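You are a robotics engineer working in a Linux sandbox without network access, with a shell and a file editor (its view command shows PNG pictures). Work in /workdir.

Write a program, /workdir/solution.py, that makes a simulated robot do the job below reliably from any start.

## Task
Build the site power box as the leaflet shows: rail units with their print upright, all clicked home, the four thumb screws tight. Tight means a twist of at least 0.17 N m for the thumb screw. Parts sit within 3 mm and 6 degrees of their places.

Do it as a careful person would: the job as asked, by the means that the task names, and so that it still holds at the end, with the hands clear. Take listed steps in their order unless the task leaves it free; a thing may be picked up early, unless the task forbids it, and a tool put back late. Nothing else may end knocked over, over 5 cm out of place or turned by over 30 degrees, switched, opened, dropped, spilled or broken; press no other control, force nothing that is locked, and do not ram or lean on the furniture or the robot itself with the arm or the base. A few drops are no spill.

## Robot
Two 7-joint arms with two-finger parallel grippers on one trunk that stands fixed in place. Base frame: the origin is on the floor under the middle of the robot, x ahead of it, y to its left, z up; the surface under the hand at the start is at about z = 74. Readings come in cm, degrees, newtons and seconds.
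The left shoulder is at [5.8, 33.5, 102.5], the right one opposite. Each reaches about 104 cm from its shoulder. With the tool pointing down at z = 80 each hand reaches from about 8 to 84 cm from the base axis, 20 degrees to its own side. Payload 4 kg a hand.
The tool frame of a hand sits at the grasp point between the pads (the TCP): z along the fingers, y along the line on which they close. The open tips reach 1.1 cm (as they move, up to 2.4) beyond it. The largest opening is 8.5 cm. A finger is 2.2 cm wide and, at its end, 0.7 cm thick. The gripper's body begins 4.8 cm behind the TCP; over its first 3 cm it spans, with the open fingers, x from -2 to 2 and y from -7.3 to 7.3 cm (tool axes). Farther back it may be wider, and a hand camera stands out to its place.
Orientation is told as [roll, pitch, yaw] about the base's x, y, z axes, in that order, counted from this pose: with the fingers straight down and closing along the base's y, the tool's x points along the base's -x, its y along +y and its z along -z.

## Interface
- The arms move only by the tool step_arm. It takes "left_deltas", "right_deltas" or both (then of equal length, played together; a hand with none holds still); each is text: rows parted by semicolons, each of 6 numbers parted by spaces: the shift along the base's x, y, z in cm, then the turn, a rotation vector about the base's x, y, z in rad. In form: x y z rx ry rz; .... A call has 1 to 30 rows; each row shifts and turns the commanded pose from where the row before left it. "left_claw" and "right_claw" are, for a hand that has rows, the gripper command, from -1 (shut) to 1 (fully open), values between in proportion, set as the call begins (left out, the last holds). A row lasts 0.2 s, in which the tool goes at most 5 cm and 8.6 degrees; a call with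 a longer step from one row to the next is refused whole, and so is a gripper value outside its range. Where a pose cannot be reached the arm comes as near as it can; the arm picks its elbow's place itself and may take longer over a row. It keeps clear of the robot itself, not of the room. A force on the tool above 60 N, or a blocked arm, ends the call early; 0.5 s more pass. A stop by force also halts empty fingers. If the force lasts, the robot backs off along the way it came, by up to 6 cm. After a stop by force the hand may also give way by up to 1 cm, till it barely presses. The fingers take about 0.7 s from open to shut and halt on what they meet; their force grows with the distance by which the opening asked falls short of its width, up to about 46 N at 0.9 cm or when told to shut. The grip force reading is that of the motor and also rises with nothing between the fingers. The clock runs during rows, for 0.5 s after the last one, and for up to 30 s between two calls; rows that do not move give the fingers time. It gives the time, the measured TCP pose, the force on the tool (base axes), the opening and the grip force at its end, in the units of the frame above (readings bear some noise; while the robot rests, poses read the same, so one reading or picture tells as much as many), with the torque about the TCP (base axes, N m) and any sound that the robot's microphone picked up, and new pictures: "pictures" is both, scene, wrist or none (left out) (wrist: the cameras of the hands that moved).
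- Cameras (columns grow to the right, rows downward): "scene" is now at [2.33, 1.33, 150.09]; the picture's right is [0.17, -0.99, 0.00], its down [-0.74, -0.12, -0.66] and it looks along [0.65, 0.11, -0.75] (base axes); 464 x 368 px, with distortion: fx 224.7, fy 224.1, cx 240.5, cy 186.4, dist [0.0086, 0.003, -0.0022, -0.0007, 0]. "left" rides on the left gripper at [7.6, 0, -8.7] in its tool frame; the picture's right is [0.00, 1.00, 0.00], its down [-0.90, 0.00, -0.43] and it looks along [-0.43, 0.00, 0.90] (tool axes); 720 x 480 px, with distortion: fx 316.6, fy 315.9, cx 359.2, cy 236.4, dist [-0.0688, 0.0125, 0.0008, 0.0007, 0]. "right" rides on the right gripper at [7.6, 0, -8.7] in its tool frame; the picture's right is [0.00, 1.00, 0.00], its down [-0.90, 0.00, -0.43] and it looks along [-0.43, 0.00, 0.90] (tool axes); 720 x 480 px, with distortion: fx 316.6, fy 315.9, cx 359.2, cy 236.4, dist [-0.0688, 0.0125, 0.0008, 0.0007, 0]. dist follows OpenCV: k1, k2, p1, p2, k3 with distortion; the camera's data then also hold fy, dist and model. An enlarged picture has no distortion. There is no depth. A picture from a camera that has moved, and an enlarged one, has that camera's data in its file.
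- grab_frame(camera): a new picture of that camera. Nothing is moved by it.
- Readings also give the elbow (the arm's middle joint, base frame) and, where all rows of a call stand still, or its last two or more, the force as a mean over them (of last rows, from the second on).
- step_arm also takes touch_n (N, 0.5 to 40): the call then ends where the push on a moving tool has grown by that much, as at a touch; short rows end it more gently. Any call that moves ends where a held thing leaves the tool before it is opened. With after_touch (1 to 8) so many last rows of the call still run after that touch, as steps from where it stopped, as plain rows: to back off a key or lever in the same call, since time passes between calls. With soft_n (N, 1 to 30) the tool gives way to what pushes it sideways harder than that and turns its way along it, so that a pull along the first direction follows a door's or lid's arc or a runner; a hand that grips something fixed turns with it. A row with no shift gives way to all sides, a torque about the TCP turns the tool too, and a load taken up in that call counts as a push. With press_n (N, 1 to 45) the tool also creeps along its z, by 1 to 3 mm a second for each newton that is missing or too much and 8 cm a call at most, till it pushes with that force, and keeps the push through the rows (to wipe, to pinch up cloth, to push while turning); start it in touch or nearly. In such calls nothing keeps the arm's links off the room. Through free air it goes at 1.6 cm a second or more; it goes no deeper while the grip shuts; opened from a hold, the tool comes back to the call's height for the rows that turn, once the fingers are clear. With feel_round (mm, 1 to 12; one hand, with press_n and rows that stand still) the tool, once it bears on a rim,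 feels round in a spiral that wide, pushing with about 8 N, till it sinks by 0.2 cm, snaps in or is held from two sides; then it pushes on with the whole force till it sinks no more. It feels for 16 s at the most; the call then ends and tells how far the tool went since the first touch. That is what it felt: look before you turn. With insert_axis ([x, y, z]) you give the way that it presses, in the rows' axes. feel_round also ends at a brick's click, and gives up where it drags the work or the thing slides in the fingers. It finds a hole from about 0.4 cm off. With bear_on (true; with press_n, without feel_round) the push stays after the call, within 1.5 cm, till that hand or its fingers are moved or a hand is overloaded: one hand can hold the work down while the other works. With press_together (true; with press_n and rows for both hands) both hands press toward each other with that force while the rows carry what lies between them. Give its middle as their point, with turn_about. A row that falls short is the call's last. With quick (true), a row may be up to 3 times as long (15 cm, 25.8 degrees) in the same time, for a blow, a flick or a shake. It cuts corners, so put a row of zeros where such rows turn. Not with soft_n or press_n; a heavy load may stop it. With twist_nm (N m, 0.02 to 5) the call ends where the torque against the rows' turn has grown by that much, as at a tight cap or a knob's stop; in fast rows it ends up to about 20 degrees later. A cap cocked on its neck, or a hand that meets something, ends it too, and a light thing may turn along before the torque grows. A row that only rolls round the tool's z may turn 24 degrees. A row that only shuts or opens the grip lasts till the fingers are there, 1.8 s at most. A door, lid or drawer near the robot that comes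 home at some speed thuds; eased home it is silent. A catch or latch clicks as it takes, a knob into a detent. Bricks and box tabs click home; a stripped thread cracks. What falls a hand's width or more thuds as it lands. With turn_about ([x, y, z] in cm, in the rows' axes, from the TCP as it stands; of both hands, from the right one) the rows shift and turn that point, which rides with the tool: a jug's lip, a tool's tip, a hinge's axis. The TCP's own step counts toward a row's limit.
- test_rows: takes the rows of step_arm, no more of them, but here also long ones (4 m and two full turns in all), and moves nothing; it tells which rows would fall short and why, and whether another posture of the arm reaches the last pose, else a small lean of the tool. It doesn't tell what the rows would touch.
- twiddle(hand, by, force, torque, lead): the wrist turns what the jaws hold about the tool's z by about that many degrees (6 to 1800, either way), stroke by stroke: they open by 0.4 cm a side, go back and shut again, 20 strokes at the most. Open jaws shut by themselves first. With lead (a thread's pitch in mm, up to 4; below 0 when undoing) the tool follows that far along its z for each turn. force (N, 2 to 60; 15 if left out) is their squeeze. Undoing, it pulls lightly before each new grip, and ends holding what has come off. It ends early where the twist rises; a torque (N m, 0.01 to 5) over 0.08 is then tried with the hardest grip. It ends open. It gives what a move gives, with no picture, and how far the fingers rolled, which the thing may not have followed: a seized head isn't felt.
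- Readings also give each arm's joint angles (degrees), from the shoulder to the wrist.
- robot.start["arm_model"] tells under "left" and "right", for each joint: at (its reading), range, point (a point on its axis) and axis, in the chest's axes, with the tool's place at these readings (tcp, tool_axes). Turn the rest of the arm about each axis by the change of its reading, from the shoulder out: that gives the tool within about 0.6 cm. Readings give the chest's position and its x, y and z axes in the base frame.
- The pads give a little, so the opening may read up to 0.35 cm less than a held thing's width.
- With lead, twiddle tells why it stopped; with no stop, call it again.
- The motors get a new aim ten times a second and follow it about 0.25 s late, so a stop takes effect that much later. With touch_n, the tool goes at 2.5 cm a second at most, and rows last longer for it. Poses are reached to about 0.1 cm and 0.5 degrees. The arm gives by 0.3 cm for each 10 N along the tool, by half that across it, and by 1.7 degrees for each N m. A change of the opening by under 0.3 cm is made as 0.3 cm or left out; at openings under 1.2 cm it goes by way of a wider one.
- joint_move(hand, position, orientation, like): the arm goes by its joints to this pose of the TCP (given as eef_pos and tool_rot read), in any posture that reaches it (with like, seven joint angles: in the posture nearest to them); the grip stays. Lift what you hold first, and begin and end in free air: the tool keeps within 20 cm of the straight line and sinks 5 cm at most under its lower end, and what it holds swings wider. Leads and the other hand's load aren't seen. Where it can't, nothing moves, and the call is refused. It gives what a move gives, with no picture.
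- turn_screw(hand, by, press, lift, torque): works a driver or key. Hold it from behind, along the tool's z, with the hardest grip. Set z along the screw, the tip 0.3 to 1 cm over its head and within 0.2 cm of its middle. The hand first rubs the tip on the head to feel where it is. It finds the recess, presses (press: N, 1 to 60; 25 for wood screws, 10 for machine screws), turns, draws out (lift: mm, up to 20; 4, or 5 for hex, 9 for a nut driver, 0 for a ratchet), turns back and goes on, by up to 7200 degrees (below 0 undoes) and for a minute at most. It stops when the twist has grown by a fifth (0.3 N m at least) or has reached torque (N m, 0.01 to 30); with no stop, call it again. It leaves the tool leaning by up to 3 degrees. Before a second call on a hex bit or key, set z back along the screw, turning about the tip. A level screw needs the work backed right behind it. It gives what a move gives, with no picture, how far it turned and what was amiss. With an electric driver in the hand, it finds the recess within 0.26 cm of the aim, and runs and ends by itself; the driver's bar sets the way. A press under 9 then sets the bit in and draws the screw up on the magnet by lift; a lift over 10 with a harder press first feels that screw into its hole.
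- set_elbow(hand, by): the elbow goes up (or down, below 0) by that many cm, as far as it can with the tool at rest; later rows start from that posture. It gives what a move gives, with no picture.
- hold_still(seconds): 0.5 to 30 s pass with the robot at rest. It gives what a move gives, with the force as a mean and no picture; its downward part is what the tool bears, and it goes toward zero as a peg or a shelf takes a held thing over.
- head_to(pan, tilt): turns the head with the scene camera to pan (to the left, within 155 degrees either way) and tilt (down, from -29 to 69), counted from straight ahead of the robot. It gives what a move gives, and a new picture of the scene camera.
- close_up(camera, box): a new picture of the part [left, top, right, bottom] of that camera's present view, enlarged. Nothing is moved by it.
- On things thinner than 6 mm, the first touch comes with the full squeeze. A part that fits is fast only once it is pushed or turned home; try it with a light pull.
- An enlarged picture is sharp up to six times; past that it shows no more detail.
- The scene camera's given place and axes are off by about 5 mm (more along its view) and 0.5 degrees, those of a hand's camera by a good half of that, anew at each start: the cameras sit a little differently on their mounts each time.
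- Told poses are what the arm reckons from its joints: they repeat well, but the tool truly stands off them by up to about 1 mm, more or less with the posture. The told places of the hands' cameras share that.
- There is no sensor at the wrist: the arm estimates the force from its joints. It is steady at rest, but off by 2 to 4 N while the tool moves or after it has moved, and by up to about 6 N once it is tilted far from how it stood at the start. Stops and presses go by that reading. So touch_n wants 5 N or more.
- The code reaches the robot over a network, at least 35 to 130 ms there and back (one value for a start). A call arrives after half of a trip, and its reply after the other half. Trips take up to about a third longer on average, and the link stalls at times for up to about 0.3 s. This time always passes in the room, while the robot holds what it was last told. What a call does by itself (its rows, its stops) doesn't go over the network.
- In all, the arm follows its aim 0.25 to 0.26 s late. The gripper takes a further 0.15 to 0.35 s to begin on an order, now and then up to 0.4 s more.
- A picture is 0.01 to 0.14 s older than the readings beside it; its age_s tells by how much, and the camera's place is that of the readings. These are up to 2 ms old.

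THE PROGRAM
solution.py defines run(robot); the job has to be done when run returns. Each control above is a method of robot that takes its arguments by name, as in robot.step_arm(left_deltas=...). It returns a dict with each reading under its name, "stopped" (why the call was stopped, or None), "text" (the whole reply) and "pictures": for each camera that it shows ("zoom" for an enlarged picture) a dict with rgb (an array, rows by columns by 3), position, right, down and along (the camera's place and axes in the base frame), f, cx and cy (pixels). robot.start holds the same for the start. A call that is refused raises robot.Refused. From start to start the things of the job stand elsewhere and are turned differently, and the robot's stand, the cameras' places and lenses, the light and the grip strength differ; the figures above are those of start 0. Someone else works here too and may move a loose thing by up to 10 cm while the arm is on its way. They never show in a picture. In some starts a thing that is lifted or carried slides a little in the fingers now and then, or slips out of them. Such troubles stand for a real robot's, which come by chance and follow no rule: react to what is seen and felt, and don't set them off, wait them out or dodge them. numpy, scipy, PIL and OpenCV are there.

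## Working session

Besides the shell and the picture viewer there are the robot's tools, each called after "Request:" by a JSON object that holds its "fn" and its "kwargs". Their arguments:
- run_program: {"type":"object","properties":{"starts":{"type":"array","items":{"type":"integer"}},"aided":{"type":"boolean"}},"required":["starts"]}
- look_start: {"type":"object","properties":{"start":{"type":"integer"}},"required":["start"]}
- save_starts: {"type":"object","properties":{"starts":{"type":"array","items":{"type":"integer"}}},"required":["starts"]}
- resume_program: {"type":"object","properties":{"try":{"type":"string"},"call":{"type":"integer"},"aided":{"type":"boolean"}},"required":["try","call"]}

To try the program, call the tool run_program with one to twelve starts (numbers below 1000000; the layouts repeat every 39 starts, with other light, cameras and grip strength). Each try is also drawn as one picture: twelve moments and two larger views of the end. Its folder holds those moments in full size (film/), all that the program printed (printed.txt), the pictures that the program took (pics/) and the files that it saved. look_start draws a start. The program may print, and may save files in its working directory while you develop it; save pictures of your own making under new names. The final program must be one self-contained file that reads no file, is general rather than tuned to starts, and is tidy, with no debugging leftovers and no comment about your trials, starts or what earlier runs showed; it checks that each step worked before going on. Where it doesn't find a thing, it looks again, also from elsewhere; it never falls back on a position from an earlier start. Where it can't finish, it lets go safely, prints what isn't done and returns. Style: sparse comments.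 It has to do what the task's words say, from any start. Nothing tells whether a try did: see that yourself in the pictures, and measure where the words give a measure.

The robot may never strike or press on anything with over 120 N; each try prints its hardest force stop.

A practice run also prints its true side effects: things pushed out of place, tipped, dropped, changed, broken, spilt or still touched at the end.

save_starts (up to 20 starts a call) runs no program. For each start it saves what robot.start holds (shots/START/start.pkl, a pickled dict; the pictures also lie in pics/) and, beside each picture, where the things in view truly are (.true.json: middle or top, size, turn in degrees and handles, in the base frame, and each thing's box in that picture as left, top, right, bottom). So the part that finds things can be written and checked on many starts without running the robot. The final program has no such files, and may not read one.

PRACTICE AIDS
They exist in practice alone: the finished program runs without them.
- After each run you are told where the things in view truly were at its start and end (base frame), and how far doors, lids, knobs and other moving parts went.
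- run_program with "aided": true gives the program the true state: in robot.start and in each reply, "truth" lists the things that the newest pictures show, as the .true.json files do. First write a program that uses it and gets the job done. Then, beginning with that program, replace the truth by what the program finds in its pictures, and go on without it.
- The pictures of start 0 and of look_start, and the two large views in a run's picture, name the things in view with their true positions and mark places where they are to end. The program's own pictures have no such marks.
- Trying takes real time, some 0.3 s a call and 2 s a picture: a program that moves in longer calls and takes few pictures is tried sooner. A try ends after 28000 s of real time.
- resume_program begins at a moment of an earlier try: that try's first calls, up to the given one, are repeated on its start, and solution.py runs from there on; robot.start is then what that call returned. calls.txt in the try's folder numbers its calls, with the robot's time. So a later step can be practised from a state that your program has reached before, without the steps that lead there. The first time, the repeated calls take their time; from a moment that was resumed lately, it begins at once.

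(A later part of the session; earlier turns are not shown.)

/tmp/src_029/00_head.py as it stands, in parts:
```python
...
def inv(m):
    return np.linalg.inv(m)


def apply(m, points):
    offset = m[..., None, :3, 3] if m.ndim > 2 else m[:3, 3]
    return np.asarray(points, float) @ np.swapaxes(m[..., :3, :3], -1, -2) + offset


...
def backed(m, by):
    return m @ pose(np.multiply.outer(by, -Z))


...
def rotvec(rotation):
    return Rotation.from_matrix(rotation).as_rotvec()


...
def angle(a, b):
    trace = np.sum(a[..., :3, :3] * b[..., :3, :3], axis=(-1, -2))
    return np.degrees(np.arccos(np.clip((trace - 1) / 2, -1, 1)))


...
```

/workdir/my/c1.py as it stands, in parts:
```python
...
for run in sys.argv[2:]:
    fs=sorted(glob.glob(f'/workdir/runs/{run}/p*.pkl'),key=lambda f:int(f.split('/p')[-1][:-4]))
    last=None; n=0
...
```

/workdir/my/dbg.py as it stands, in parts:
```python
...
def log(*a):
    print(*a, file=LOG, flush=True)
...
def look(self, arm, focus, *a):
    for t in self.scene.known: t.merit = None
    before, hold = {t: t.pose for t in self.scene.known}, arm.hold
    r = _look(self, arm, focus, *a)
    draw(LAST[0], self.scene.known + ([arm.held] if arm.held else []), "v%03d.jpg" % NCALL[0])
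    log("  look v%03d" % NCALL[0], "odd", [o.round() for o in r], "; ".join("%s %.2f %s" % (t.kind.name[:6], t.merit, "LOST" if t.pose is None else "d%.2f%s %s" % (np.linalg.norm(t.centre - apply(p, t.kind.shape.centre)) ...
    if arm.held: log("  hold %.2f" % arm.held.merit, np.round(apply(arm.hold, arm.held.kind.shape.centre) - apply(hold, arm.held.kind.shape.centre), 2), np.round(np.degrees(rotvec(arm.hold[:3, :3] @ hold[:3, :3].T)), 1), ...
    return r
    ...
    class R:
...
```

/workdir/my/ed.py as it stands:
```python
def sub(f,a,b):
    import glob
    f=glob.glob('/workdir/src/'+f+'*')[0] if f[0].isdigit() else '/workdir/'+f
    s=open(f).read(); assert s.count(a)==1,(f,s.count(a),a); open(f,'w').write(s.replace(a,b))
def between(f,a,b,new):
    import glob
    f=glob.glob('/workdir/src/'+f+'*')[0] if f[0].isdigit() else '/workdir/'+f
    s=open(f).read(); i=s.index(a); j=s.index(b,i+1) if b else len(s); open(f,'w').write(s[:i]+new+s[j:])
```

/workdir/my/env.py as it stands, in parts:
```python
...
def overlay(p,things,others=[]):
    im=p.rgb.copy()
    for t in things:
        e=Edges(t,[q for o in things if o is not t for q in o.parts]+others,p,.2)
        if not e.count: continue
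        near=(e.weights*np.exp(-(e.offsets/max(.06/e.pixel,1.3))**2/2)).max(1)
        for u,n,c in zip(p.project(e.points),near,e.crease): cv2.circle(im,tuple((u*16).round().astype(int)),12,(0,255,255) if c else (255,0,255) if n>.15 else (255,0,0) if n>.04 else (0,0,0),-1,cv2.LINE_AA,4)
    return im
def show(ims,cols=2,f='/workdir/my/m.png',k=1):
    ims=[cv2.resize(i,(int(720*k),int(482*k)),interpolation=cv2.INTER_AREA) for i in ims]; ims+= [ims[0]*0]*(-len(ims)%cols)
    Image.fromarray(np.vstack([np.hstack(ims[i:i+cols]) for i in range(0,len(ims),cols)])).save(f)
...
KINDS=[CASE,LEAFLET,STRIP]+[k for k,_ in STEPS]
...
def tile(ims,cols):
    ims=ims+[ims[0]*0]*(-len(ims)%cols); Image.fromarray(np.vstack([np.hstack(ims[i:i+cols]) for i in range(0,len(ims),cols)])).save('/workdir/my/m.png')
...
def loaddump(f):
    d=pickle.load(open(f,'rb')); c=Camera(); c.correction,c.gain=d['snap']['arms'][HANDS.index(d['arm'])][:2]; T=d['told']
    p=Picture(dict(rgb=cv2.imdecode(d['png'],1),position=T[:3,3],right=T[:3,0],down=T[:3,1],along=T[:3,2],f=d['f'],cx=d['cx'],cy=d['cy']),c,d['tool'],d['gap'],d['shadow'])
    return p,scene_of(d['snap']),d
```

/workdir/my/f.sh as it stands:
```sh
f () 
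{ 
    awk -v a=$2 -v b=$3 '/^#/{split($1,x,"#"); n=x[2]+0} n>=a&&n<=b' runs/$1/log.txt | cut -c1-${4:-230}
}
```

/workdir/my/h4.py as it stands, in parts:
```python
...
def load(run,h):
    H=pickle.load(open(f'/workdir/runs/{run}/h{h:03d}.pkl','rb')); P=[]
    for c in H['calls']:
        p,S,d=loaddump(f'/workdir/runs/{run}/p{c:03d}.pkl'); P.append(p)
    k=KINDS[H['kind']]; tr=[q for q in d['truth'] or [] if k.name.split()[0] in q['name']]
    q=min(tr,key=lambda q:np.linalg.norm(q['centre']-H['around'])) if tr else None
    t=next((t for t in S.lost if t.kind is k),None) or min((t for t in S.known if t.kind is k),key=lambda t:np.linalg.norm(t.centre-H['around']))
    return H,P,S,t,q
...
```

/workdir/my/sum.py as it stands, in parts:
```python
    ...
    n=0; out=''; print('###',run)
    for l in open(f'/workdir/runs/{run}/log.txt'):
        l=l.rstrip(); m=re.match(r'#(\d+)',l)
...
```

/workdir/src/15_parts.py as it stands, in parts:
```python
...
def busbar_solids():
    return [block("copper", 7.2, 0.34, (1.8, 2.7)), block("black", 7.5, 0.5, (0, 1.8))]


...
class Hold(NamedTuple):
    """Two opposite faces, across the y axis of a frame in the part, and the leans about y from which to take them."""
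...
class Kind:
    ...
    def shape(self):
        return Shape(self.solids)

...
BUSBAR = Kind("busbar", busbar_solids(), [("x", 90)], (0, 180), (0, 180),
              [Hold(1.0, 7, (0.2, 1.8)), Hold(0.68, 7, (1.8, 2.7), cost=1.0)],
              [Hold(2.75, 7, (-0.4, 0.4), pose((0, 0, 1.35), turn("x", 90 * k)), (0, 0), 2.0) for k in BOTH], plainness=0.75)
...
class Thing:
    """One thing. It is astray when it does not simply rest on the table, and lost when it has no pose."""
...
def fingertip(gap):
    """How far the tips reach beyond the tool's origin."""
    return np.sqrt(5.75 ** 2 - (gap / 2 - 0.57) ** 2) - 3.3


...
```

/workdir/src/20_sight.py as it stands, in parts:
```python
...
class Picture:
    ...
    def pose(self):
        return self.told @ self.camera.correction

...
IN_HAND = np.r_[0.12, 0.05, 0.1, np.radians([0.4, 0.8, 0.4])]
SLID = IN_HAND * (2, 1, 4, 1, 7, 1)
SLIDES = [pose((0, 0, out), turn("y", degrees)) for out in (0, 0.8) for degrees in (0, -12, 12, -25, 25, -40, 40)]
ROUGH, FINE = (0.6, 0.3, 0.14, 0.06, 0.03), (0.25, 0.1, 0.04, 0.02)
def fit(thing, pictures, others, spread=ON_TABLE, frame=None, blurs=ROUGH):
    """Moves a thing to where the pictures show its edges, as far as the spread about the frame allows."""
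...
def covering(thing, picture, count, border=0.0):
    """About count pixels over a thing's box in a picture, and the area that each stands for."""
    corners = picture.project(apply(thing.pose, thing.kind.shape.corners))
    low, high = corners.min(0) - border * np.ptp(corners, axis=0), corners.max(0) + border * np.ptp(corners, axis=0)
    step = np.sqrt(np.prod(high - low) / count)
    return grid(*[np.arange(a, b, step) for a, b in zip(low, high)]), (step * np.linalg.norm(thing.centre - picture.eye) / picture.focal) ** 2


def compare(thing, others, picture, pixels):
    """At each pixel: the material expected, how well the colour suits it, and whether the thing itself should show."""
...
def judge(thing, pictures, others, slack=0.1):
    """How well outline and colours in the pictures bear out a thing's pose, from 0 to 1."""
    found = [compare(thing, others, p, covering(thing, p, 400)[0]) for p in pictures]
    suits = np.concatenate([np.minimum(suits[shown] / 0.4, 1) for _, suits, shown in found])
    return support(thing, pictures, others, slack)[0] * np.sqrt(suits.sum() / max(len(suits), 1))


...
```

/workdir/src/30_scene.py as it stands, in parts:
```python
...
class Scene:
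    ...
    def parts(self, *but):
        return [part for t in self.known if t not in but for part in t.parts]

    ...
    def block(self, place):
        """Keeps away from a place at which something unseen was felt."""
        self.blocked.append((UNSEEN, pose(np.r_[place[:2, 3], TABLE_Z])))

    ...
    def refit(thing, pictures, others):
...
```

```bash
cd /workdir; cat > my/b9.py <<'EOF'
"""busbar in-hand fits on all dumps"""
import sys
exec(open('/workdir/my/env.py').read())
np.set_printoptions(precision=2,suppress=True)
ims=[]
for run in sorted(glob.glob('/workdir/runs/029_*')+glob.glob('/workdir/runs/03[1-9]_*')):
    for f in sorted(glob.glob(run+'/p*.pkl'),key=lambda f:int(os.path.basename(f)[1:-4]))[12:26]:
        d=pickle.load(open(f,'rb'))
        if not d['held'] or KINDS[d['held']] is not BUSBAR: continue
        p,S,d=loaddump(f)
        t=Thing(BUSBAR,d['tool']@d['planned']); pads=backed(d['tool'],1-fingertip(d['gap'])); t0=time.time()
        m0=judge(t,[p],S.parts()); im=overlay(p,[t],S.parts())
        m=refit(t,[p],S.parts(),IN_HAND,SLID,pads,SLIDES[:1])
        h=inv(d['tool'])@t.pose
        print(os.path.basename(run),os.path.basename(f),'gap %.2f z%.1f'%(d['gap'],t.pose[2,3]),'m0 %.2f m %.2f'%(m0,m),apply(h,BUSBAR.shape.centre)-apply(d['planned'],BUSBAR.shape.centre),np.degrees(rotvec(h[:3,:3]@d['planned'][:3,:3].T)),flush=True)
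        if any(a in f for a in sys.argv[1:]): ims+=[cv2.resize(i[:,240:480],None,fx=1.5,fy=1.5,interpolation=cv2.INTER_CUBIC) for i in (p.rgb,im)]
if ims: tile(ims[:8],4)
EOF
python my/b9.py 286/p047 282/p047 292/p050 288/p051 284/p052
```

```text
029_start194 p048.pkl gap 1.00 z78.1 m0 0.64 m 0.74 [ 0.06  0.03 -0.16] [-0.27  0.55  0.02]
029_start199 p063.pkl gap 0.99 z78.0 m0 0.71 m 0.75 [-0.12  0.04 -0.01] [0.08 0.4  0.16]
029_start201 p057.pkl gap 0.99 z77.9 m0 0.71 m 0.72 [-0.09  0.04 -0.02] [-0.37 -0.48 -0.29]
029_start212 p045.pkl gap 1.01 z78.0 m0 0.71 m 0.73 [ 0.18 -0.03 -0.05] [-0.08 -0.21 -0.06]
029_start215 p047.pkl gap 0.82 z78.1 m0 0.70 m 0.73 [ 0.    0.04 -0.07] [-0.05  0.04  0.08]
029_start224 p051.pkl gap 0.99 z78.0 m0 0.52 m 0.58 [ 0.19 -0.02 -0.02] [ 0.19  0.18 -0.1 ]
029_start224 p076.pkl gap 0.99 z77.9 m0 0.69 m 0.68 [ 0.01 -0.02  0.03] [ 0.2  -1.01  0.13]
029_start228 p047.pkl gap 0.81 z78.0 m0 0.71 m 0.74 [ 0.   -0.03 -0.04] [ 0.11 -0.25 -0.02]
031_start282 p047.pkl gap 0.81 z78.0 m0 0.47 m 0.56 [ 0.01 -0.07 -0.01] [ 0.26 -0.08 -0.51]
031_start284 p052.pkl gap 1.00 z77.9 m0 0.76 m 0.76 [ 0.03  0.01 -0.05] [-0.02 -0.2   0.03]
031_start285 p048.pkl gap 1.00 z78.0 m0 0.68 m 0.79 [-0.03  0.07 -0.02] [-0.27  0.03  0.16]
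031_start286 p047.pkl gap 0.80 z78.7 m0 0.69 m 0.73 [-0.06  0.01 -0.78] [-0.01 -1.54 -0.09]
031_start286 p071.pkl gap 0.80 z77.3 m0 0.59 m 0.60 [-0.07 -0.02 -0.03] [0.14 0.11 0.08]
031_start286 p095.pkl gap 0.80 z77.4 m0 0.56 m 0.57 [-0.04 -0.02 -0.06] [0.16 0.07 0.09]
031_start286 p119.pkl gap 0.80 z75.4 m0 0.64 m 0.62 [-0.04  0.01 -0.1 ] [ 0.13 -0.08  0.25]
031_start286 p138.pkl gap 1.00 z78.0 m0 0.53 m 0.73 [0.12 0.11 0.03] [-0.06 -0.38 -0.  ]
031_start287 p068.pkl gap 2.79 z86.9 m0 0.98 m 0.99 [ 0.07 -0.03  0.07] [-0.1  -1.47 -0.12]
031_start287 p078.pkl gap 0.99 z76.1 m0 0.78 m 0.81 [-0.01  0.03 -0.12] [-0.41 -0.32  0.17]
031_start288 p051.pkl gap 1.00 z78.0 m0 0.63 m 0.65 [-0.06 -0.08 -0.04] [-0.48 -0.56 -0.06]
031_start292 p050.pkl gap 0.79 z78.0 m0 0.58 m 0.67 [ 0.18 -0.06 -0.06] [ 0.41  0.69 -0.33]
031_start305 p070.pkl gap 0.99 z78.1 m0 0.73 m 0.72 [ 0.11 -0.   -0.09] [-0.23  0.55 -0.31]
```

View /workdir/my/m.png

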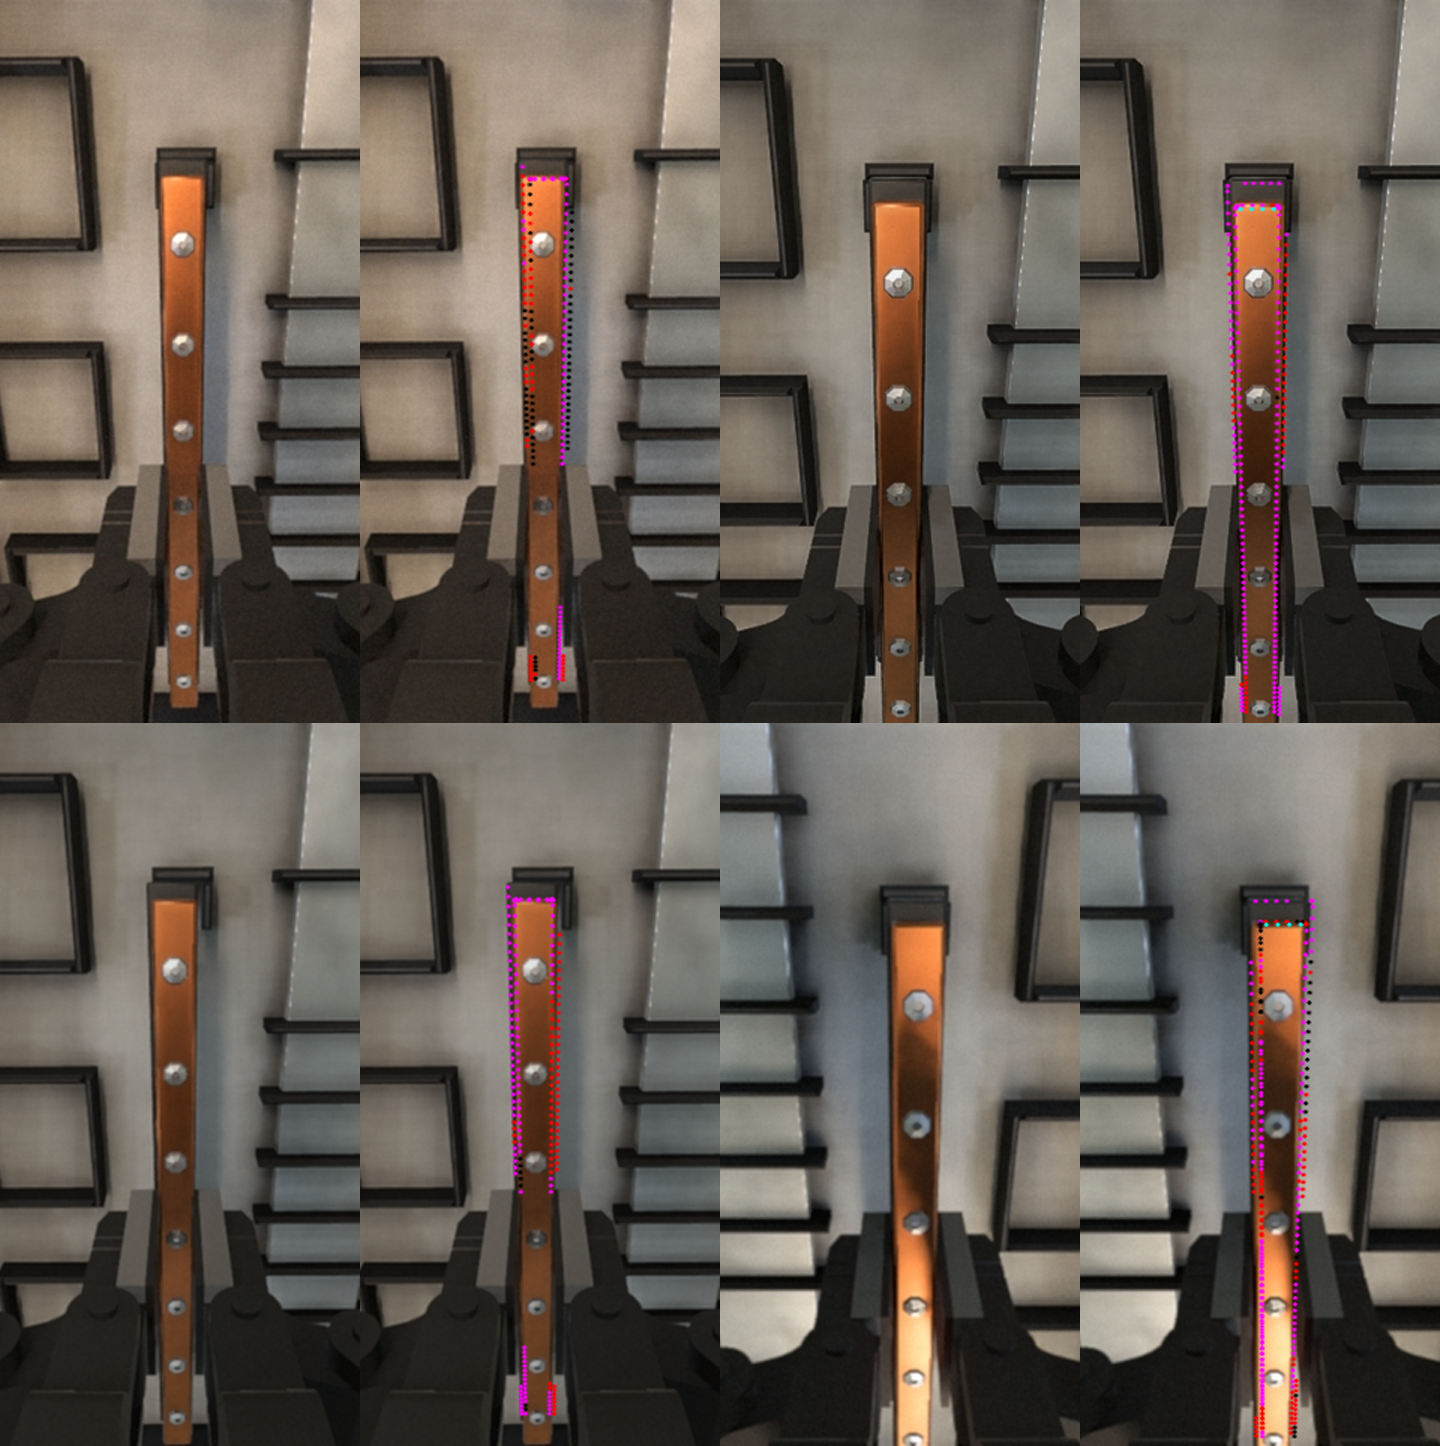

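```bash
cd /workdir; cat > /tmp/e.py <<'EOF'
from ed import *
sub('15','block("copper", 7.2, 0.34, (1.8, 2.7))','block("copper", 7.2, 0.4, (1.8, 2.7))')
sub('15','Hold(0.68, 7, (1.8, 2.7), cost=1.0)','Hold(0.8, 7, (1.8, 2.7), cost=1.0)')
EOF
PYTHONPATH=/workdir/my python /tmp/e.py; python my/b9.py; . my/f.sh; f 031_start288 462 492 200 | grep -v "^  look"
```

```text
029_start194 p048.pkl gap 1.00 z78.0 m0 0.70 m 0.70 [-0.09  0.02  0.  ] [ 0.12 -0.07  0.13]
029_start199 p063.pkl gap 0.99 z78.0 m0 0.84 m 0.93 [-0.11  0.04 -0.01] [-0.27  0.52  0.2 ]
029_start201 p057.pkl gap 0.99 z77.9 m0 0.92 m 0.93 [-0.12  0.02 -0.02] [0.54 0.19 0.1 ]
029_start212 p045.pkl gap 1.01 z77.9 m0 0.74 m 0.77 [ 0.17 -0.02 -0.  ] [ 0.46 -0.59 -0.11]
029_start215 p047.pkl gap 0.82 z78.1 m0 0.87 m 0.91 [ 0.01  0.04 -0.07] [-0.86  0.28  0.07]
029_start224 p051.pkl gap 0.99 z78.0 m0 0.56 m 0.71 [-0.16 -0.03  0.03] [-0.83  0.21 -0.09]
029_start224 p076.pkl gap 0.99 z77.9 m0 0.73 m 0.81 [0.01 0.01 0.07] [-0.52 -0.67 -0.38]
029_start228 p047.pkl gap 0.81 z77.9 m0 0.82 m 0.91 [-0.   -0.05  0.05] [ 1.09 -0.24  0.45]
031_start282 p047.pkl gap 0.81 z78.0 m0 0.51 m 0.67 [-0.   -0.11  0.05] [ 0.41 -0.42 -0.09]
031_start284 p052.pkl gap 1.00 z77.8 m0 0.78 m 0.79 [ 0.02 -0.    0.03] [-0.19 -0.22  0.25]
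031_start285 p048.pkl gap 1.00 z77.9 m0 0.86 m 0.94 [-0.02  0.09  0.11] [ 0.49 -0.85  0.18]
031_start286 p047.pkl gap 0.80 z78.0 m0 0.78 m 0.81 [-0.08 -0.02 -0.07] [1.07 0.43 0.13]
031_start286 p071.pkl gap 0.80 z77.3 m0 0.73 m 0.81 [-0.11 -0.02 -0.03] [-0.88 -0.13  0.01]
031_start286 p095.pkl gap 0.80 z77.3 m0 0.67 m 0.76 [-0.05 -0.03  0.  ] [-0.45 -0.59  0.1 ]
031_start286 p119.pkl gap 0.80 z75.2 m0 0.69 m 0.72 [-0.05  0.    0.11] [ 0.06 -0.43  0.13]
031_start286 p138.pkl gap 1.00 z78.0 m0 0.62 m 0.84 [ 0.11  0.1  -0.04] [-0.4  -0.22  0.14]
031_start287 p068.pkl gap 2.79 z86.8 m0 0.98 m 0.99 [ 0.06 -0.03  0.09] [-0.05 -1.47 -0.11]
031_start287 p078.pkl gap 0.99 z75.9 m0 0.90 m 0.91 [-0.07  0.05  0.03] [ 0.13 -0.14  0.12]
031_start288 p051.pkl gap 1.00 z77.9 m0 0.88 m 0.93 [-0.09 -0.11  0.06] [0.26 0.56 0.48]
031_start292 p050.pkl gap 0.79 z78.0 m0 0.68 m 0.82 [-0.04 -0.08 -0.01] [0.6  0.54 0.1 ]
031_start305 p070.pkl gap 0.99 z77.9 m0 0.80 m 0.76 [ 0.07 -0.03  0.12] [-0.06 -0.24  0.13]
#462 982s joint position=[50.0, 5.0, 101.0] orientation=[-0.0, 60.0, 60.22] like=[-5.7, 47.0, -20.1, 73.6, -40.9, 86.9, 120.6] | [ 50.05   5.   100.97] t60 F[-1. -2. -1.] g2.16  
#463 984s step_ Ldeltas=7 | [47.97 25.39 88.05] t60 F[ 1. -4. -2.] g2.16  
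  hold 0.89 [0.01 0.05 0.13] [-0.1 -0.1 -0. ] 
#465 986s step_ Ldeltas=1 | [48.3  25.3  88.04] t60 F[ 2. -2. -1.] g2.16  
#466 987s step_ Ldeltas=1 | [49.41 25.35 88.01] t60 F[ 1. -3. -3.] g2.16  
#467 989s step_ Ldeltas=2 touch_n=10 | [49.44 25.35 84.65] t60 F[ 1. -4. -1.] g2.16  
#468 992s step_ Ldeltas=13 touch_n=10 | [49.44 25.38 83.72] t61 F[ 0. -3. -1.] g2.16 STOP  12 : touch 
#469 994s step_ Ldeltas=7 touch_n=10 | [49.47 25.38 83.72] t61 F[ 1. -2. -0.] g2.16 STOP  5 : touch 
  gauge -0.09
#470 995s step_ Ldeltas=2 | [48.36 25.34 84.37] t60 F[ 1. -3. -2.] g2.16  
#471 997s step_ Ldeltas=15 touch_n=10 | [48.36 25.39 83.72] t60 F[ 1. -2. -1.] g2.16 STOP  9 : touch 
#472 999s step_ Ldeltas=11 touch_n=10 | [48.39 25.43 83.69] t61 F[ 2. -2. -0.] g2.16 STOP  5 : touch 
  proud 0.77
#473 1000s step_ Ldeltas=2 | [48.45 25.66 84.29] t61 F[ 0. -2. -2.] g2.16  
#474 1002s step_ Ldeltas=14 touch_n=10 | [48.84 26.27 83.18] t60 F[5. 4. 1.] g0.00 STOP  11 : touch 
  proud 0.26
FAILED the thumb screw slipped 
NOTE lost@474 thumb 0.89
#475 1003s step_ Ldeltas=2 | [48.48 25.64 89.98] t60 F[ 2. -2. -1.] g0.00 STOP  2 : the held thing left the tool; the commanded pose is now the measured one 
== thumb screw at call 475 cpu 233 real 1440
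#476 1005s step_ Ldeltas=6 Lclaw=1.0 | [47.35 45.63 97.4 ] t45 F[-1. -2. -4.] g8.52  
#478 1007s step_ Ldeltas=3 Lclaw=1.0 | [44.21 40.84 91.66] t45 F[ 0. -2. -3.] g8.52  
#480 1013s step_ Ldeltas=22 Lclaw=1.0 | [39.63  6.7  91.6 ] t45 F[ 1. -1.  0.] g8.52  
NOTE hunt@481 thumb 0.70/0.64 [47.2 23.4 80.9] z[-0.1 -0.   1. ]A  4s
NOTE stroke left 9 0.0
#482 1022s step_ Ldeltas=8 Lclaw=1.0 | [47.3  23.34 91.49] t0 F[ 1. -3. -1.] g8.52  
#484 1026s step_ Ldeltas=2 Lclaw=-0.25 | [47.17 23.38 87.02] t0 F[-0. -2. -2.] g3.20  
#485 1028s step_ Ldeltas=2 touch_n=12 | [47.23 23.42 83.45] t0 F[-2. -1.  0.] g3.20  
#486 1030s step_ Ldeltas=1 Lclaw=-1.0 | [47.14 23.42 83.42] t0 F[-3. -0.  1.] g2.16  
#487 1032s step_ Ldeltas=8 | [47.09 23.23 83.37] t0 F[-6. -5.  1.] g2.16  
#488 1034s step_ Ldeltas=1 Lclaw=-0.25 | [47.12 23.23 83.39] t0 F[-1. -1. -0.] g3.20  
#489 1037s step_ Ldeltas=8 | [47.26 23.27 83.53] t0 F[ 1. -4. -0.] g3.20  
#490 1038s step_ Ldeltas=1 Lclaw=-1.0 | [47.22 23.41 83.49] t0 F[-2. -2. -1.] g2.16  
#491 1041s step_ Ldeltas=8 | [47.13 23.3  83.42] t0 F[-6. -6. -1.] g2.16  
#492 1043s step_ Ldeltas=1 Lclaw=-0.25 | [47.15 23.32 83.43] t0 F[-0. -1. -2.] g3.20  
```

```bash
cd /workdir; . my/f.sh; f 031_start284 322 336 200; echo; f 031_start282 94 134 170 | grep -v "^  look" | head -60; echo; f 031_start287 86 96 200
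```

```text
#322 634s step_ Rdeltas=2 | [54.54  2.59 84.72] t0 F[ 2. -1. -1.] g5.52  
== blue outlet at call 322 cpu 151 real 946
#323 648s step_ Rdeltas=13 Rclaw=1.0 | [ 39.67 -45.5   85.94] t10 F[-0.  0.  0.] g8.53  
  look v324 odd [] blue o 0.87 d0.00 ; blue o 0.82 d0.10o 
TAKE blue outlet right cost 5.1 w4.4 tilt 10/10 [ 43.89 -49.23  75.94] t80 h138  -> [ 57.12 -24.47  75.94] t80 h-71
#325 650s step_ Rdeltas=2 Rclaw=0.28 | [ 39.25 -44.98  83.64] t10 F[-1.  1.  0.] g5.52  
#326 652s step_ Rdeltas=3 touch_n=12 | [ 39.29 -45.23  78.09] t10 F[ 1. -2.  0.] g5.52  
#327 654s step_ Rdeltas=1 Rclaw=-1.0 | [ 39.28 -45.21  78.1 ] t10 F[ 2. -1.  1.] g4.32  
#328 655s step_ Rdeltas=2 | [ 39.33 -45.19  79.58] t10 F[ 0.  0. -0.] g4.32  
#329 662s step_ Rdeltas=29 | [ 59.23 -30.36  80.82] t10 F[-1. -1. -1.] g4.28  
  look v330 odd [] blue o 0.95 d0.12o 
  hold 0.42 [-0.1   0.01  0.05] [-1.8e+02  1.0e-01 -7.0e-01] 
FAILED the right arm finds no way 
#331 669s step_ Rdeltas=2 | [ 59.21 -30.31  82.28] t10 F[-1.  0.  0.] g4.28  
#332 670s step_ Rdeltas=3 | [ 63.09 -30.16  80.85] t10 F[ 0. -0.  0.] g4.28  
  look v333 odd [] blue o 0.86 d0.00o 
  hold 0.84 [ 0.01 -0.01 -0.03] [ 0.  -1.1 -0.2] 
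#334 671s step_ Rdeltas=1 | [ 63.08 -30.13  80.92] t12 F[ 1.  1. -1.] g4.28  
#335 673s step_ Rdeltas=2 touch_n=10 | [ 63.13 -30.09  78.16] t11 F[0. 1. 2.] g4.28  
#336 674s step_ Rdeltas=1 Rclaw=0.28 | [ 63.1  -30.15  78.06] t11 F[ 1. -1.  1.] g5.48  

#94 211s step_ Rdeltas=12 Rclaw=1.0 | [ 57.59 -37.12  83.77] t45 F[ 2.  0. -3.] g8.53  
TAKE surge arrester right cost 9.0 w4.5 tilt 45/45 [ 53.87 -45.02  74.9 ] t90 h-179  -> [66.  -9.6 74. ] t0 h-89
#96 213s step_ Rdeltas=2 Rclaw=0.31 | [ 56.75 -39.07  79.99] t45 F[ 1. -0. -2.] g5.63  
#97 215s step_ Rdeltas=2 touch_n=12 | [ 56.74 -39.03  76.71] t45 F[ 2. -0. -1.] g5.63  
#98 216s step_ Rdeltas=1 Rclaw=-1.0 | [ 56.74 -39.02  76.74] t45 F[ 2. -0. -1.] g4.47  
#99 218s step_ Rdeltas=2 | [ 56.76 -38.99  78.2 ] t45 F[ 2. -0. -3.] g4.47  
#100 221s step_ Rdeltas=15 | [ 66.06 -11.36  82.62] t45 F[-2. -3.  2.] g4.47  
  hold 0.79 [-0.2   0.01 -0.14] [-0.  -2.5 -0. ] 
#102 223s step_ Rdeltas=1 | [ 66.03 -11.28  82.58] t47 F[-3. -4.  1.] g4.47  
#103 225s step_ Rdeltas=2 touch_n=10 | [ 66.06 -11.27  81.37] t48 F[-3. -3.  2.] g4.47 STOP  2 : touch 
#104 226s step_ Rdeltas=1 touch_n=10 | [ 66.05 -11.32  81.37] t48 F[-3. -3.  2.] g4.47 STOP  1 : touch 
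FAILED the surge arrester could not be set down 
#105 227s step_ Rdeltas=2 | [ 66.06 -11.29  82.84] t48 F[-2. -3.  0.] g4.47  
#106 229s step_ Rdeltas=6 | [75.57 -4.02 82.6 ] t48 F[-4. -3.  1.] g4.47  
  hold 0.88 [-0.18 -0.02 -0.08] [-0.1 -2.3  0.1] 
#108 231s step_ Rdeltas=1 | [75.75 -4.05 82.57] t50 F[-4. -3.  0.] g4.47  
#109 232s step_ Rdeltas=2 touch_n=10 | [75.81 -4.05 81.45] t50 F[-3. -3.  0.] g4.47 STOP  2 : touch 
#110 234s step_ Rdeltas=1 touch_n=10 | [75.81 -4.04 81.45] t50 F[-3. -2.  0.] g4.47 STOP  1 : touch 
#111 235s step_ Rdeltas=2 | [75.77 -4.08 82.95] t50 F[-2. -2.  0.] g4.47  
#112 236s step_ Rdeltas=4 | [75.73  6.4  82.53] t50 F[-4. -3.  1.] g4.47  
  hold 0.88 [ 0.02 -0.02  0.05] [-0.1  0.1  0.1] 
#114 238s step_ Rdeltas=1 | [75.75  6.38 82.52] t50 F[-4. -3.  0.] g4.47  
#115 240s step_ Rdeltas=2 touch_n=10 | [75.8   6.4  81.44] t50 F[-3. -3.  0.] g4.47 STOP  2 : touch 
#116 241s step_ Rdeltas=1 touch_n=10 | [75.78  6.38 81.41] t50 F[-3. -2.  1.] g4.47 STOP  1 : touch 
#117 242s step_ Rdeltas=2 | [75.68  6.37 82.87] t50 F[-3. -3. -1.] g4.47  
#118 244s step_ Rdeltas=4 | [75.75 16.88 82.59] t50 F[-2. -3.  0.] g4.47  
  hold 0.87 [-0.03 -0.05  0.06] [-0.1  1.   0.1] 
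#120 245s step_ Rdeltas=1 | [75.75 16.9  82.61] t49 F[-2. -3. -0.] g4.47  
#121 246s step_ Rdeltas=2 touch_n=10 | [75.83 16.93 81.44] t49 F[-6. -5.  9.] g4.47  
#122 248s step_ Rdeltas=4 touch_n=10 | [76.04 16.98 81.36] t50 F[-3. -3.  1.] g4.47 STOP  1 : touch 
#123 249s step_ Rdeltas=4 touch_n=10 | [76.15 17.06 81.39] t50 F[-3. -2.  1.] g4.47 STOP  1 : touch 
#124 250s step_ Rdeltas=1 Rclaw=0.31 | [76.04 17.01 81.35] t50 F[-3. -3.  1.] g5.60  
#125 251s step_ Rdeltas=2 | [76.06 16.97 83.85] t50 F[-3. -3.  0.] g5.60  
NOTE lost@125 surge 0.87
== surge arrester at call 125 cpu 85 real 476
#126 253s step_ Rdeltas=8 Rclaw=1.0 | [66.18 -0.51 98.11] t46 F[-2. -2.  0.] g8.47  
NOTE search@127 surge:0.97[77 19 77]
#128 257s step_ Rdeltas=14 Rclaw=1.0 | [ 35.96 -47.98 104.98] t0 F[ 0. -1. -0.] g8.47  
#129 260s step_ Ldeltas=10 Lclaw=1.0 | [65.37 32.79 91.59] t45 F[-0.  0. -0.] g8.53  
#131 264s step_ Ldeltas=15 Lclaw=1.0 | [65.31  5.06 91.57] t45 F[-2. -1.  1.] g8.53  
NOTE hunt@132 surge 0.94/1.36 [76.9 18.9 77. ] z[0. 0. 1.]  6s
#133 274s step_ Ldeltas=6 Lclaw=1.0 | [76.35 17.75 88.71] t15 F[-1. -2. -1.] g8.53  
TAKE surge arrester left cost 3.4 w4.5 tilt 15/15 [76.79 18.86 74.  ] t0 h-119  -> seat

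#87 204s step_ Ldeltas=2 Lclaw=1.0 | [71.98 39.35 95.06] t0 F[ 2. -1. -0.] g8.51  
  look v088 odd [] cover 0.67 d0.03o ; busbar 0.51 d0.01o 
#89 206s step_ Ldeltas=2 Lclaw=1.0 | [71.98 39.35 95.09] t0 F[ 2. -1. -0.] g8.51  
  look v090 odd [] cover 0.67 d0.01o ; busbar 0.50 d0.00o 
TAKE busbar left cost 5.2 w0.7 tilt 0/0 [69.2  37.73 74.  ] t0 h31  -> seat
FAILED the left arm finds no way 
#91 212s step_ Ldeltas=10 Lclaw=1.0 | [ 49.25  11.23 106.84] t0 F[ 1.  0. -0.] g8.51  
#93 214s step_ Ldeltas=6 Lclaw=1.0 | [ 57.75  31.07 103.59] t25 F[-1. -0. -2.] g8.51  
== busbar at call 94 cpu 82 real 439
#95 217s step_ Ldeltas=6 Lclaw=1.0 | [67.32 36.54 86.88] t15 F[ 0. -3.  1.] g8.51  
  look v096 odd [] cover 0.70 d0.05o ; busbar 0.58 d0.01o 
TAKE busbar left cost 4.2 w0.7 tilt 15/15 [69.25 37.74 74.  ] t0 h30  -> seat
```

```bash
cd /workdir; cat > /tmp/a.py <<'EOF'
exec(open('/workdir/my/env.py').read())
np.set_printoptions(precision=2,suppress=True)
ims=[]
for n in (101,107,113):
    p,S,d=loaddump(f'/workdir/runs/031_start282/p{n}.pkl'); k=KINDS[d['held']]; pads=backed(d['tool'],1-fingertip(d['gap']))
    t=Thing(k,d['tool']@d['hold']); m=refit(t,[p],S.parts(),IN_HAND,SLID,pads,SLIDES[:1]); ims.append(overlay(p,[t],S.parts()))
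    def rel(t):
        h=inv(d['tool'])@t.pose; return apply(h,k.shape.centre)-apply(d['planned'],k.shape.centre),np.degrees(rotvec(h[:3,:3]@d['planned'][:3,:3].T))
    print(n,m,*rel(t),'low',apply(t.pose,k.shape.corners)[:,2].min())
    for c in SLIDES:
        u=Thing(k,pads@c@inv(pads)@d['tool']@d['planned']); fit(u,[p],S.parts(),SLID,pads); j=judge(u,[p],S.parts())
        if j>.7: print('    %.2f'%j,*rel(u),'low %.2f'%apply(u.pose,k.shape.corners)[:,2].min())
    if n==101: ims.append(p.rgb)
show(ims,2)
EOF
python /tmp/a.py
```

```text
101 0.7907318440481171 [-0.2   0.01 -0.14] [-0.04 -2.5  -0.03] low 75.9477646549136
    0.92 [-0.65 -0.07  0.55] [ 0.33 -4.56  0.23] low 75.09
    0.91 [-0.66 -0.06  0.55] [ 0.36 -4.58  0.23] low 75.08
    0.89 [-0.3  -0.07  1.24] [0.07 9.83 0.04] low 74.84
    0.71 [-0.73 -0.08  0.4 ] [ 0.01 -8.29  0.26] low 75.13
    0.88 [-0.33 -0.05  1.29] [-0.02  9.75  0.01] low 74.79
    0.92 [-0.68 -0.06  0.59] [ 0.35 -4.69  0.21] low 75.04
    0.88 [-0.35 -0.06  1.31] [0.02 9.76 0.03] low 74.76
    0.91 [-0.67 -0.07  0.57] [ 0.31 -4.68  0.17] low 75.06
107 0.8781955847998165 [-0.38 -0.01 -0.22] [-0.12 -4.83  0.09] low 75.91283540241275
    0.90 [-0.45 -0.03 -0.12] [-0.04 -5.25  0.09] low 75.79
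    0.91 [-0.54 -0.05  0.01] [-0.03 -5.66  0.08] low 75.63
    0.75 [-0.55 -0.02  1.5 ] [-0.03 10.23 -0.01] low 74.57
    0.92 [-0.71 -0.09  0.26] [ 0.07 -6.39  0.12] low 75.33
    0.91 [-0.91  0.01  0.59] [ 0.04 -7.12  0.18] low 74.95
    0.93 [-0.97  0.01  0.68] [ 0.05 -7.46  0.14] low 74.84
    0.76 [-0.62  0.02  1.57] [-0.09  9.67 -0.01] low 74.47
    0.93 [-0.95 -0.    0.65] [ 0.1  -7.34  0.17] low 74.88
    0.82 [-0.32 -0.    1.7 ] [-0.07 16.42 -0.02] low 74.61
113 0.8830712226970344 [-0.36 -0.03 -0.17] [-0.19 -4.77  0.17] low 75.91380520442546
    0.88 [-0.39 -0.03 -0.12] [-0.12 -4.92  0.15] low 75.85
    0.88 [-0.43 -0.04 -0.07] [-0.1  -5.06  0.16] low 75.79
    0.89 [-0.6   0.05  0.18] [-0.18 -5.79  0.16] low 75.49
    0.80 [-0.1  -0.02  1.39] [-0.04 16.38  0.07] low 75.04
    0.90 [-0.94  0.03  0.7 ] [-0.09 -7.37  0.19] low 74.87
    0.90 [-0.93  0.03  0.67] [-0.06 -7.3   0.22] low 74.90
    0.71 [-0.56  0.02  1.54] [-0.09  9.71  0.03] low 74.57
    0.89 [-0.86  0.    0.57] [ 0.14 -7.06  0.29] low 75.01
    0.81 [-0.27  0.01  1.66] [-0.12 16.14  0.01] low 74.74
```

View /workdir/my/m.png

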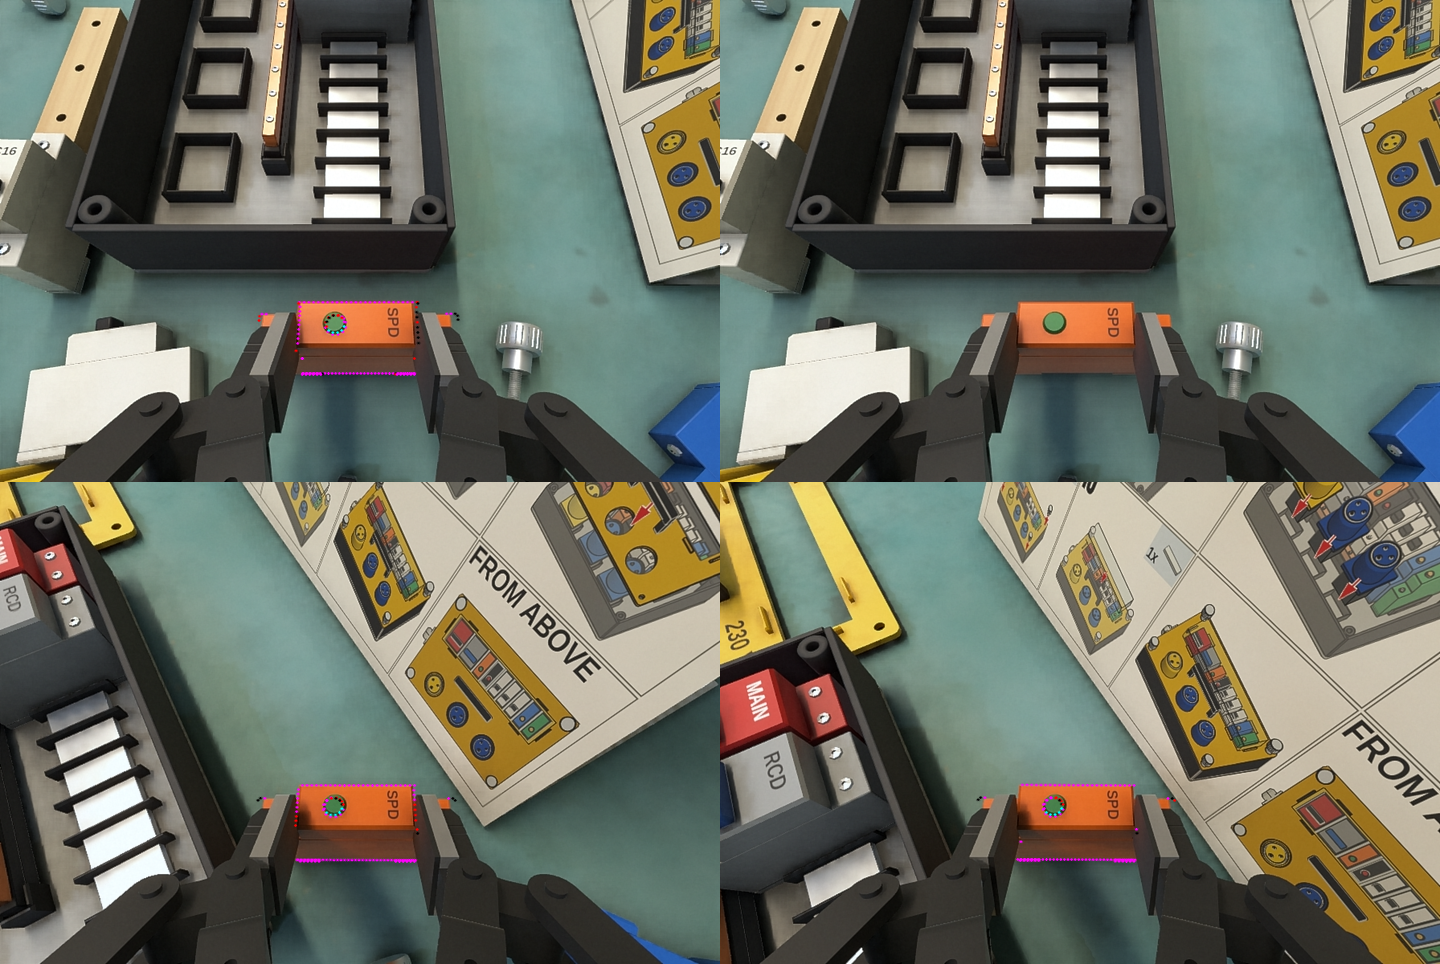

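```bash
cd /workdir; cat > my/r9.py <<'EOF'
"""how would a small-margin wide refit act on all in-hand pictures?"""
import sys
exec(open('/workdir/my/env.py').read())
np.set_printoptions(precision=2,suppress=True)
N=0
for run in sys.argv[1:]:
    L=open(f'/workdir/runs/{run}/log.txt').read()
    for f in sorted(glob.glob(f'/workdir/runs/{run}/p*.pkl'),key=lambda f:int(os.path.basename(f)[1:-4])):
        d=pickle.load(open(f,'rb'))
        if not d['held']: continue
        p,S,d=loaddump(f); k=KINDS[d['held']]; pads=backed(d['tool'],1-fingertip(d['gap'])); O=S.parts(); N+=1
        t=Thing(k,d['tool']@d['hold']); start=t.pose; fit(t,[p],O,IN_HAND,pads,FINE); m=judge(t,[p],O)
        px=covering(t,p,1500,.2)[0]; ex=lambda c: np.minimum(compare(c,O,p,px)[1],.4).mean()/.4
        base=m+3*ex(t); R=[]
        for c in SLIDES:
            u=Thing(k,pads@c@inv(pads)@start); fit(u,[p],O,SLID,pads); j=judge(u,[p],O)
            R.append((j+3*ex(u)-base if j>max(m,.5) else -9,j,u.centre-t.centre,angle(u.pose,t.pose)))
        g,j,dv,a=max(R,key=lambda r:r[0])
        n=int(os.path.basename(f)[1:-4]); i=L.index('look v%03d'%n); nxt=L[i:].split('\n== ')[0]
        pr=' '.join(l[8:] for l in nxt.split('\n') if l.startswith(('  proud','  gauge')))[:30]
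        if g>.02 and (np.linalg.norm(dv)>.3 or a>4): print(run[-3:],n,k.name[:6],'m %.2f -> %.2f gain %.2f (first %.2f)'%(m,j,g,R[0][0]),dv,'%.0f'%a,'|',pr,'FAILED' in nxt,flush=True)
print(N)
EOF
(timeout 560 python my/r9.py 031_start282 031_start284 031_start285 031_start286 > /tmp/r1.txt &  timeout 560 python my/r9.py 031_start287 031_start288 031_start292 031_start305 > /tmp/r2.txt; wait); cat /tmp/r1.txt /tmp/r2.txt
```

```text
282 34 cable  m 0.51 -> 0.56 gain 0.10 (first -9.00) [0.05 0.   0.03] 10 | 0.00 False
282 47 busbar m 0.67 -> 0.79 gain 0.12 (first -0.00) [ 0.02  0.17 -0.05] 8 | 0.08 False
282 101 surge  m 0.79 -> 0.92 gain 0.15 (first 0.15) [-0.08  0.17 -0.85] 2 |  True
282 107 surge  m 0.88 -> 0.92 gain 0.05 (first 0.03) [ 0.18  0.21 -1.07] 3 |  False
282 113 surge  m 0.88 -> 0.93 gain 0.06 (first -9.00) [ 0.15  0.22 -0.93] 2 |  False
282 119 surge  m 0.87 -> 0.89 gain 0.02 (first 0.01) [ 0.19  0.24 -1.07] 3 |  False
282 206 circui m 0.74 -> 0.94 gain 0.21 (first -9.00) [0.02 0.05 1.6 ] 36 |  False
282 389 blue o m 0.16 -> 0.65 gain 0.95 (first 0.73) [-0.    0.42 -2.05] 5 |  True
282 391 blue o m 0.70 -> 0.92 gain 0.29 (first 0.28) [-0.03 -0.64  0.06] 10 |  True
284 266 earth  m 0.81 -> 0.95 gain 0.13 (first 0.00) [ 0.05 -0.22  0.6 ] 40 |  False
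284 409 thumb  m 0.93 -> 0.96 gain 0.03 (first -9.00) [ 0.05 -0.02  0.42] 13 | 0.05 0.35 0.02 False
284 581 thumb  m 0.91 -> 0.94 gain 0.03 (first 0.01) [-0.03 -0.03  0.05] 45 |  False
285 179 supply m 0.84 -> 0.89 gain 0.05 (first 0.00) [ 0.03 -0.06  0.04] 5 |  False
286 119 busbar m 0.68 -> 0.71 gain 0.02 (first 0.01) [ 0.01  0.03 -0.76] 1 |  False
286 311 circui m 0.58 -> 0.92 gain 0.37 (first -9.00) [-0.03  0.16  1.52] 37 |  False
286 663 thumb  m 0.94 -> 0.95 gain 0.02 (first -9.00) [-0.03  0.06  0.03] 8 |  False
149
287 102 busbar m 0.92 -> 0.95 gain 0.03 (first -9.00) [-0.    0.19 -0.59] 2 | 0.05 False
287 633 thumb  m 0.81 -> 0.87 gain 0.06 (first -9.00) [ 0.05 -0.03  0.02] 11 |  False
287 724 thumb  m 0.84 -> 0.93 gain 0.08 (first 0.01) [ 0.12  0.24 -0.46] 16 |  False
288 37 cable  m 0.55 -> 0.57 gain 0.04 (first 0.00) [0.03 0.   0.01] 11 | -0.05 False
288 294 earth  m 0.71 -> 0.86 gain 0.08 (first 0.04) [-0.    0.36 -0.11] 7 |  False
288 464 thumb  m 0.89 -> 0.96 gain 0.08 (first 0.05) [-0.12 -0.16 -0.02] 10 | -0.09 0.77 0.26 True
288 721 thumb  m 0.79 -> 0.88 gain 0.05 (first -9.00) [ 0.17  0.28 -0.5 ] 19 |  False
292 37 cable  m 0.61 -> 0.66 gain 0.07 (first 0.00) [ 0.05 -0.    0.03] 13 | -0.04 False
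292 50 busbar m 0.82 -> 0.87 gain 0.04 (first -9.00) [ 0.04  0.33 -0.19] 6 | 0.05 False
292 394 thumb  m 0.92 -> 0.96 gain 0.05 (first -9.00) [-0.06 -0.1   0.07] 7 | -0.03 -0.01 False
292 636 thumb  m 0.89 -> 0.91 gain 0.03 (first 0.01) [-0.   -0.01  0.09] 7 |  False
305 57 cable  m 0.66 -> 0.71 gain 0.14 (first 0.02) [-0.06 -0.01 -0.18] 20 | -0.08 False
305 70 busbar m 0.76 -> 0.80 gain 0.02 (first -9.00) [-0.   -0.08 -0.49] 4 | 0.15 False
305 550 thumb  m 0.81 -> 0.85 gain 0.05 (first 0.01) [0.01 0.   0.12] 7 |  False
305 658 thumb  m 0.97 -> 0.98 gain 0.02 (first -9.00) [0.04 0.03 0.14] 6 | 0.09 -0.01 False
142
```

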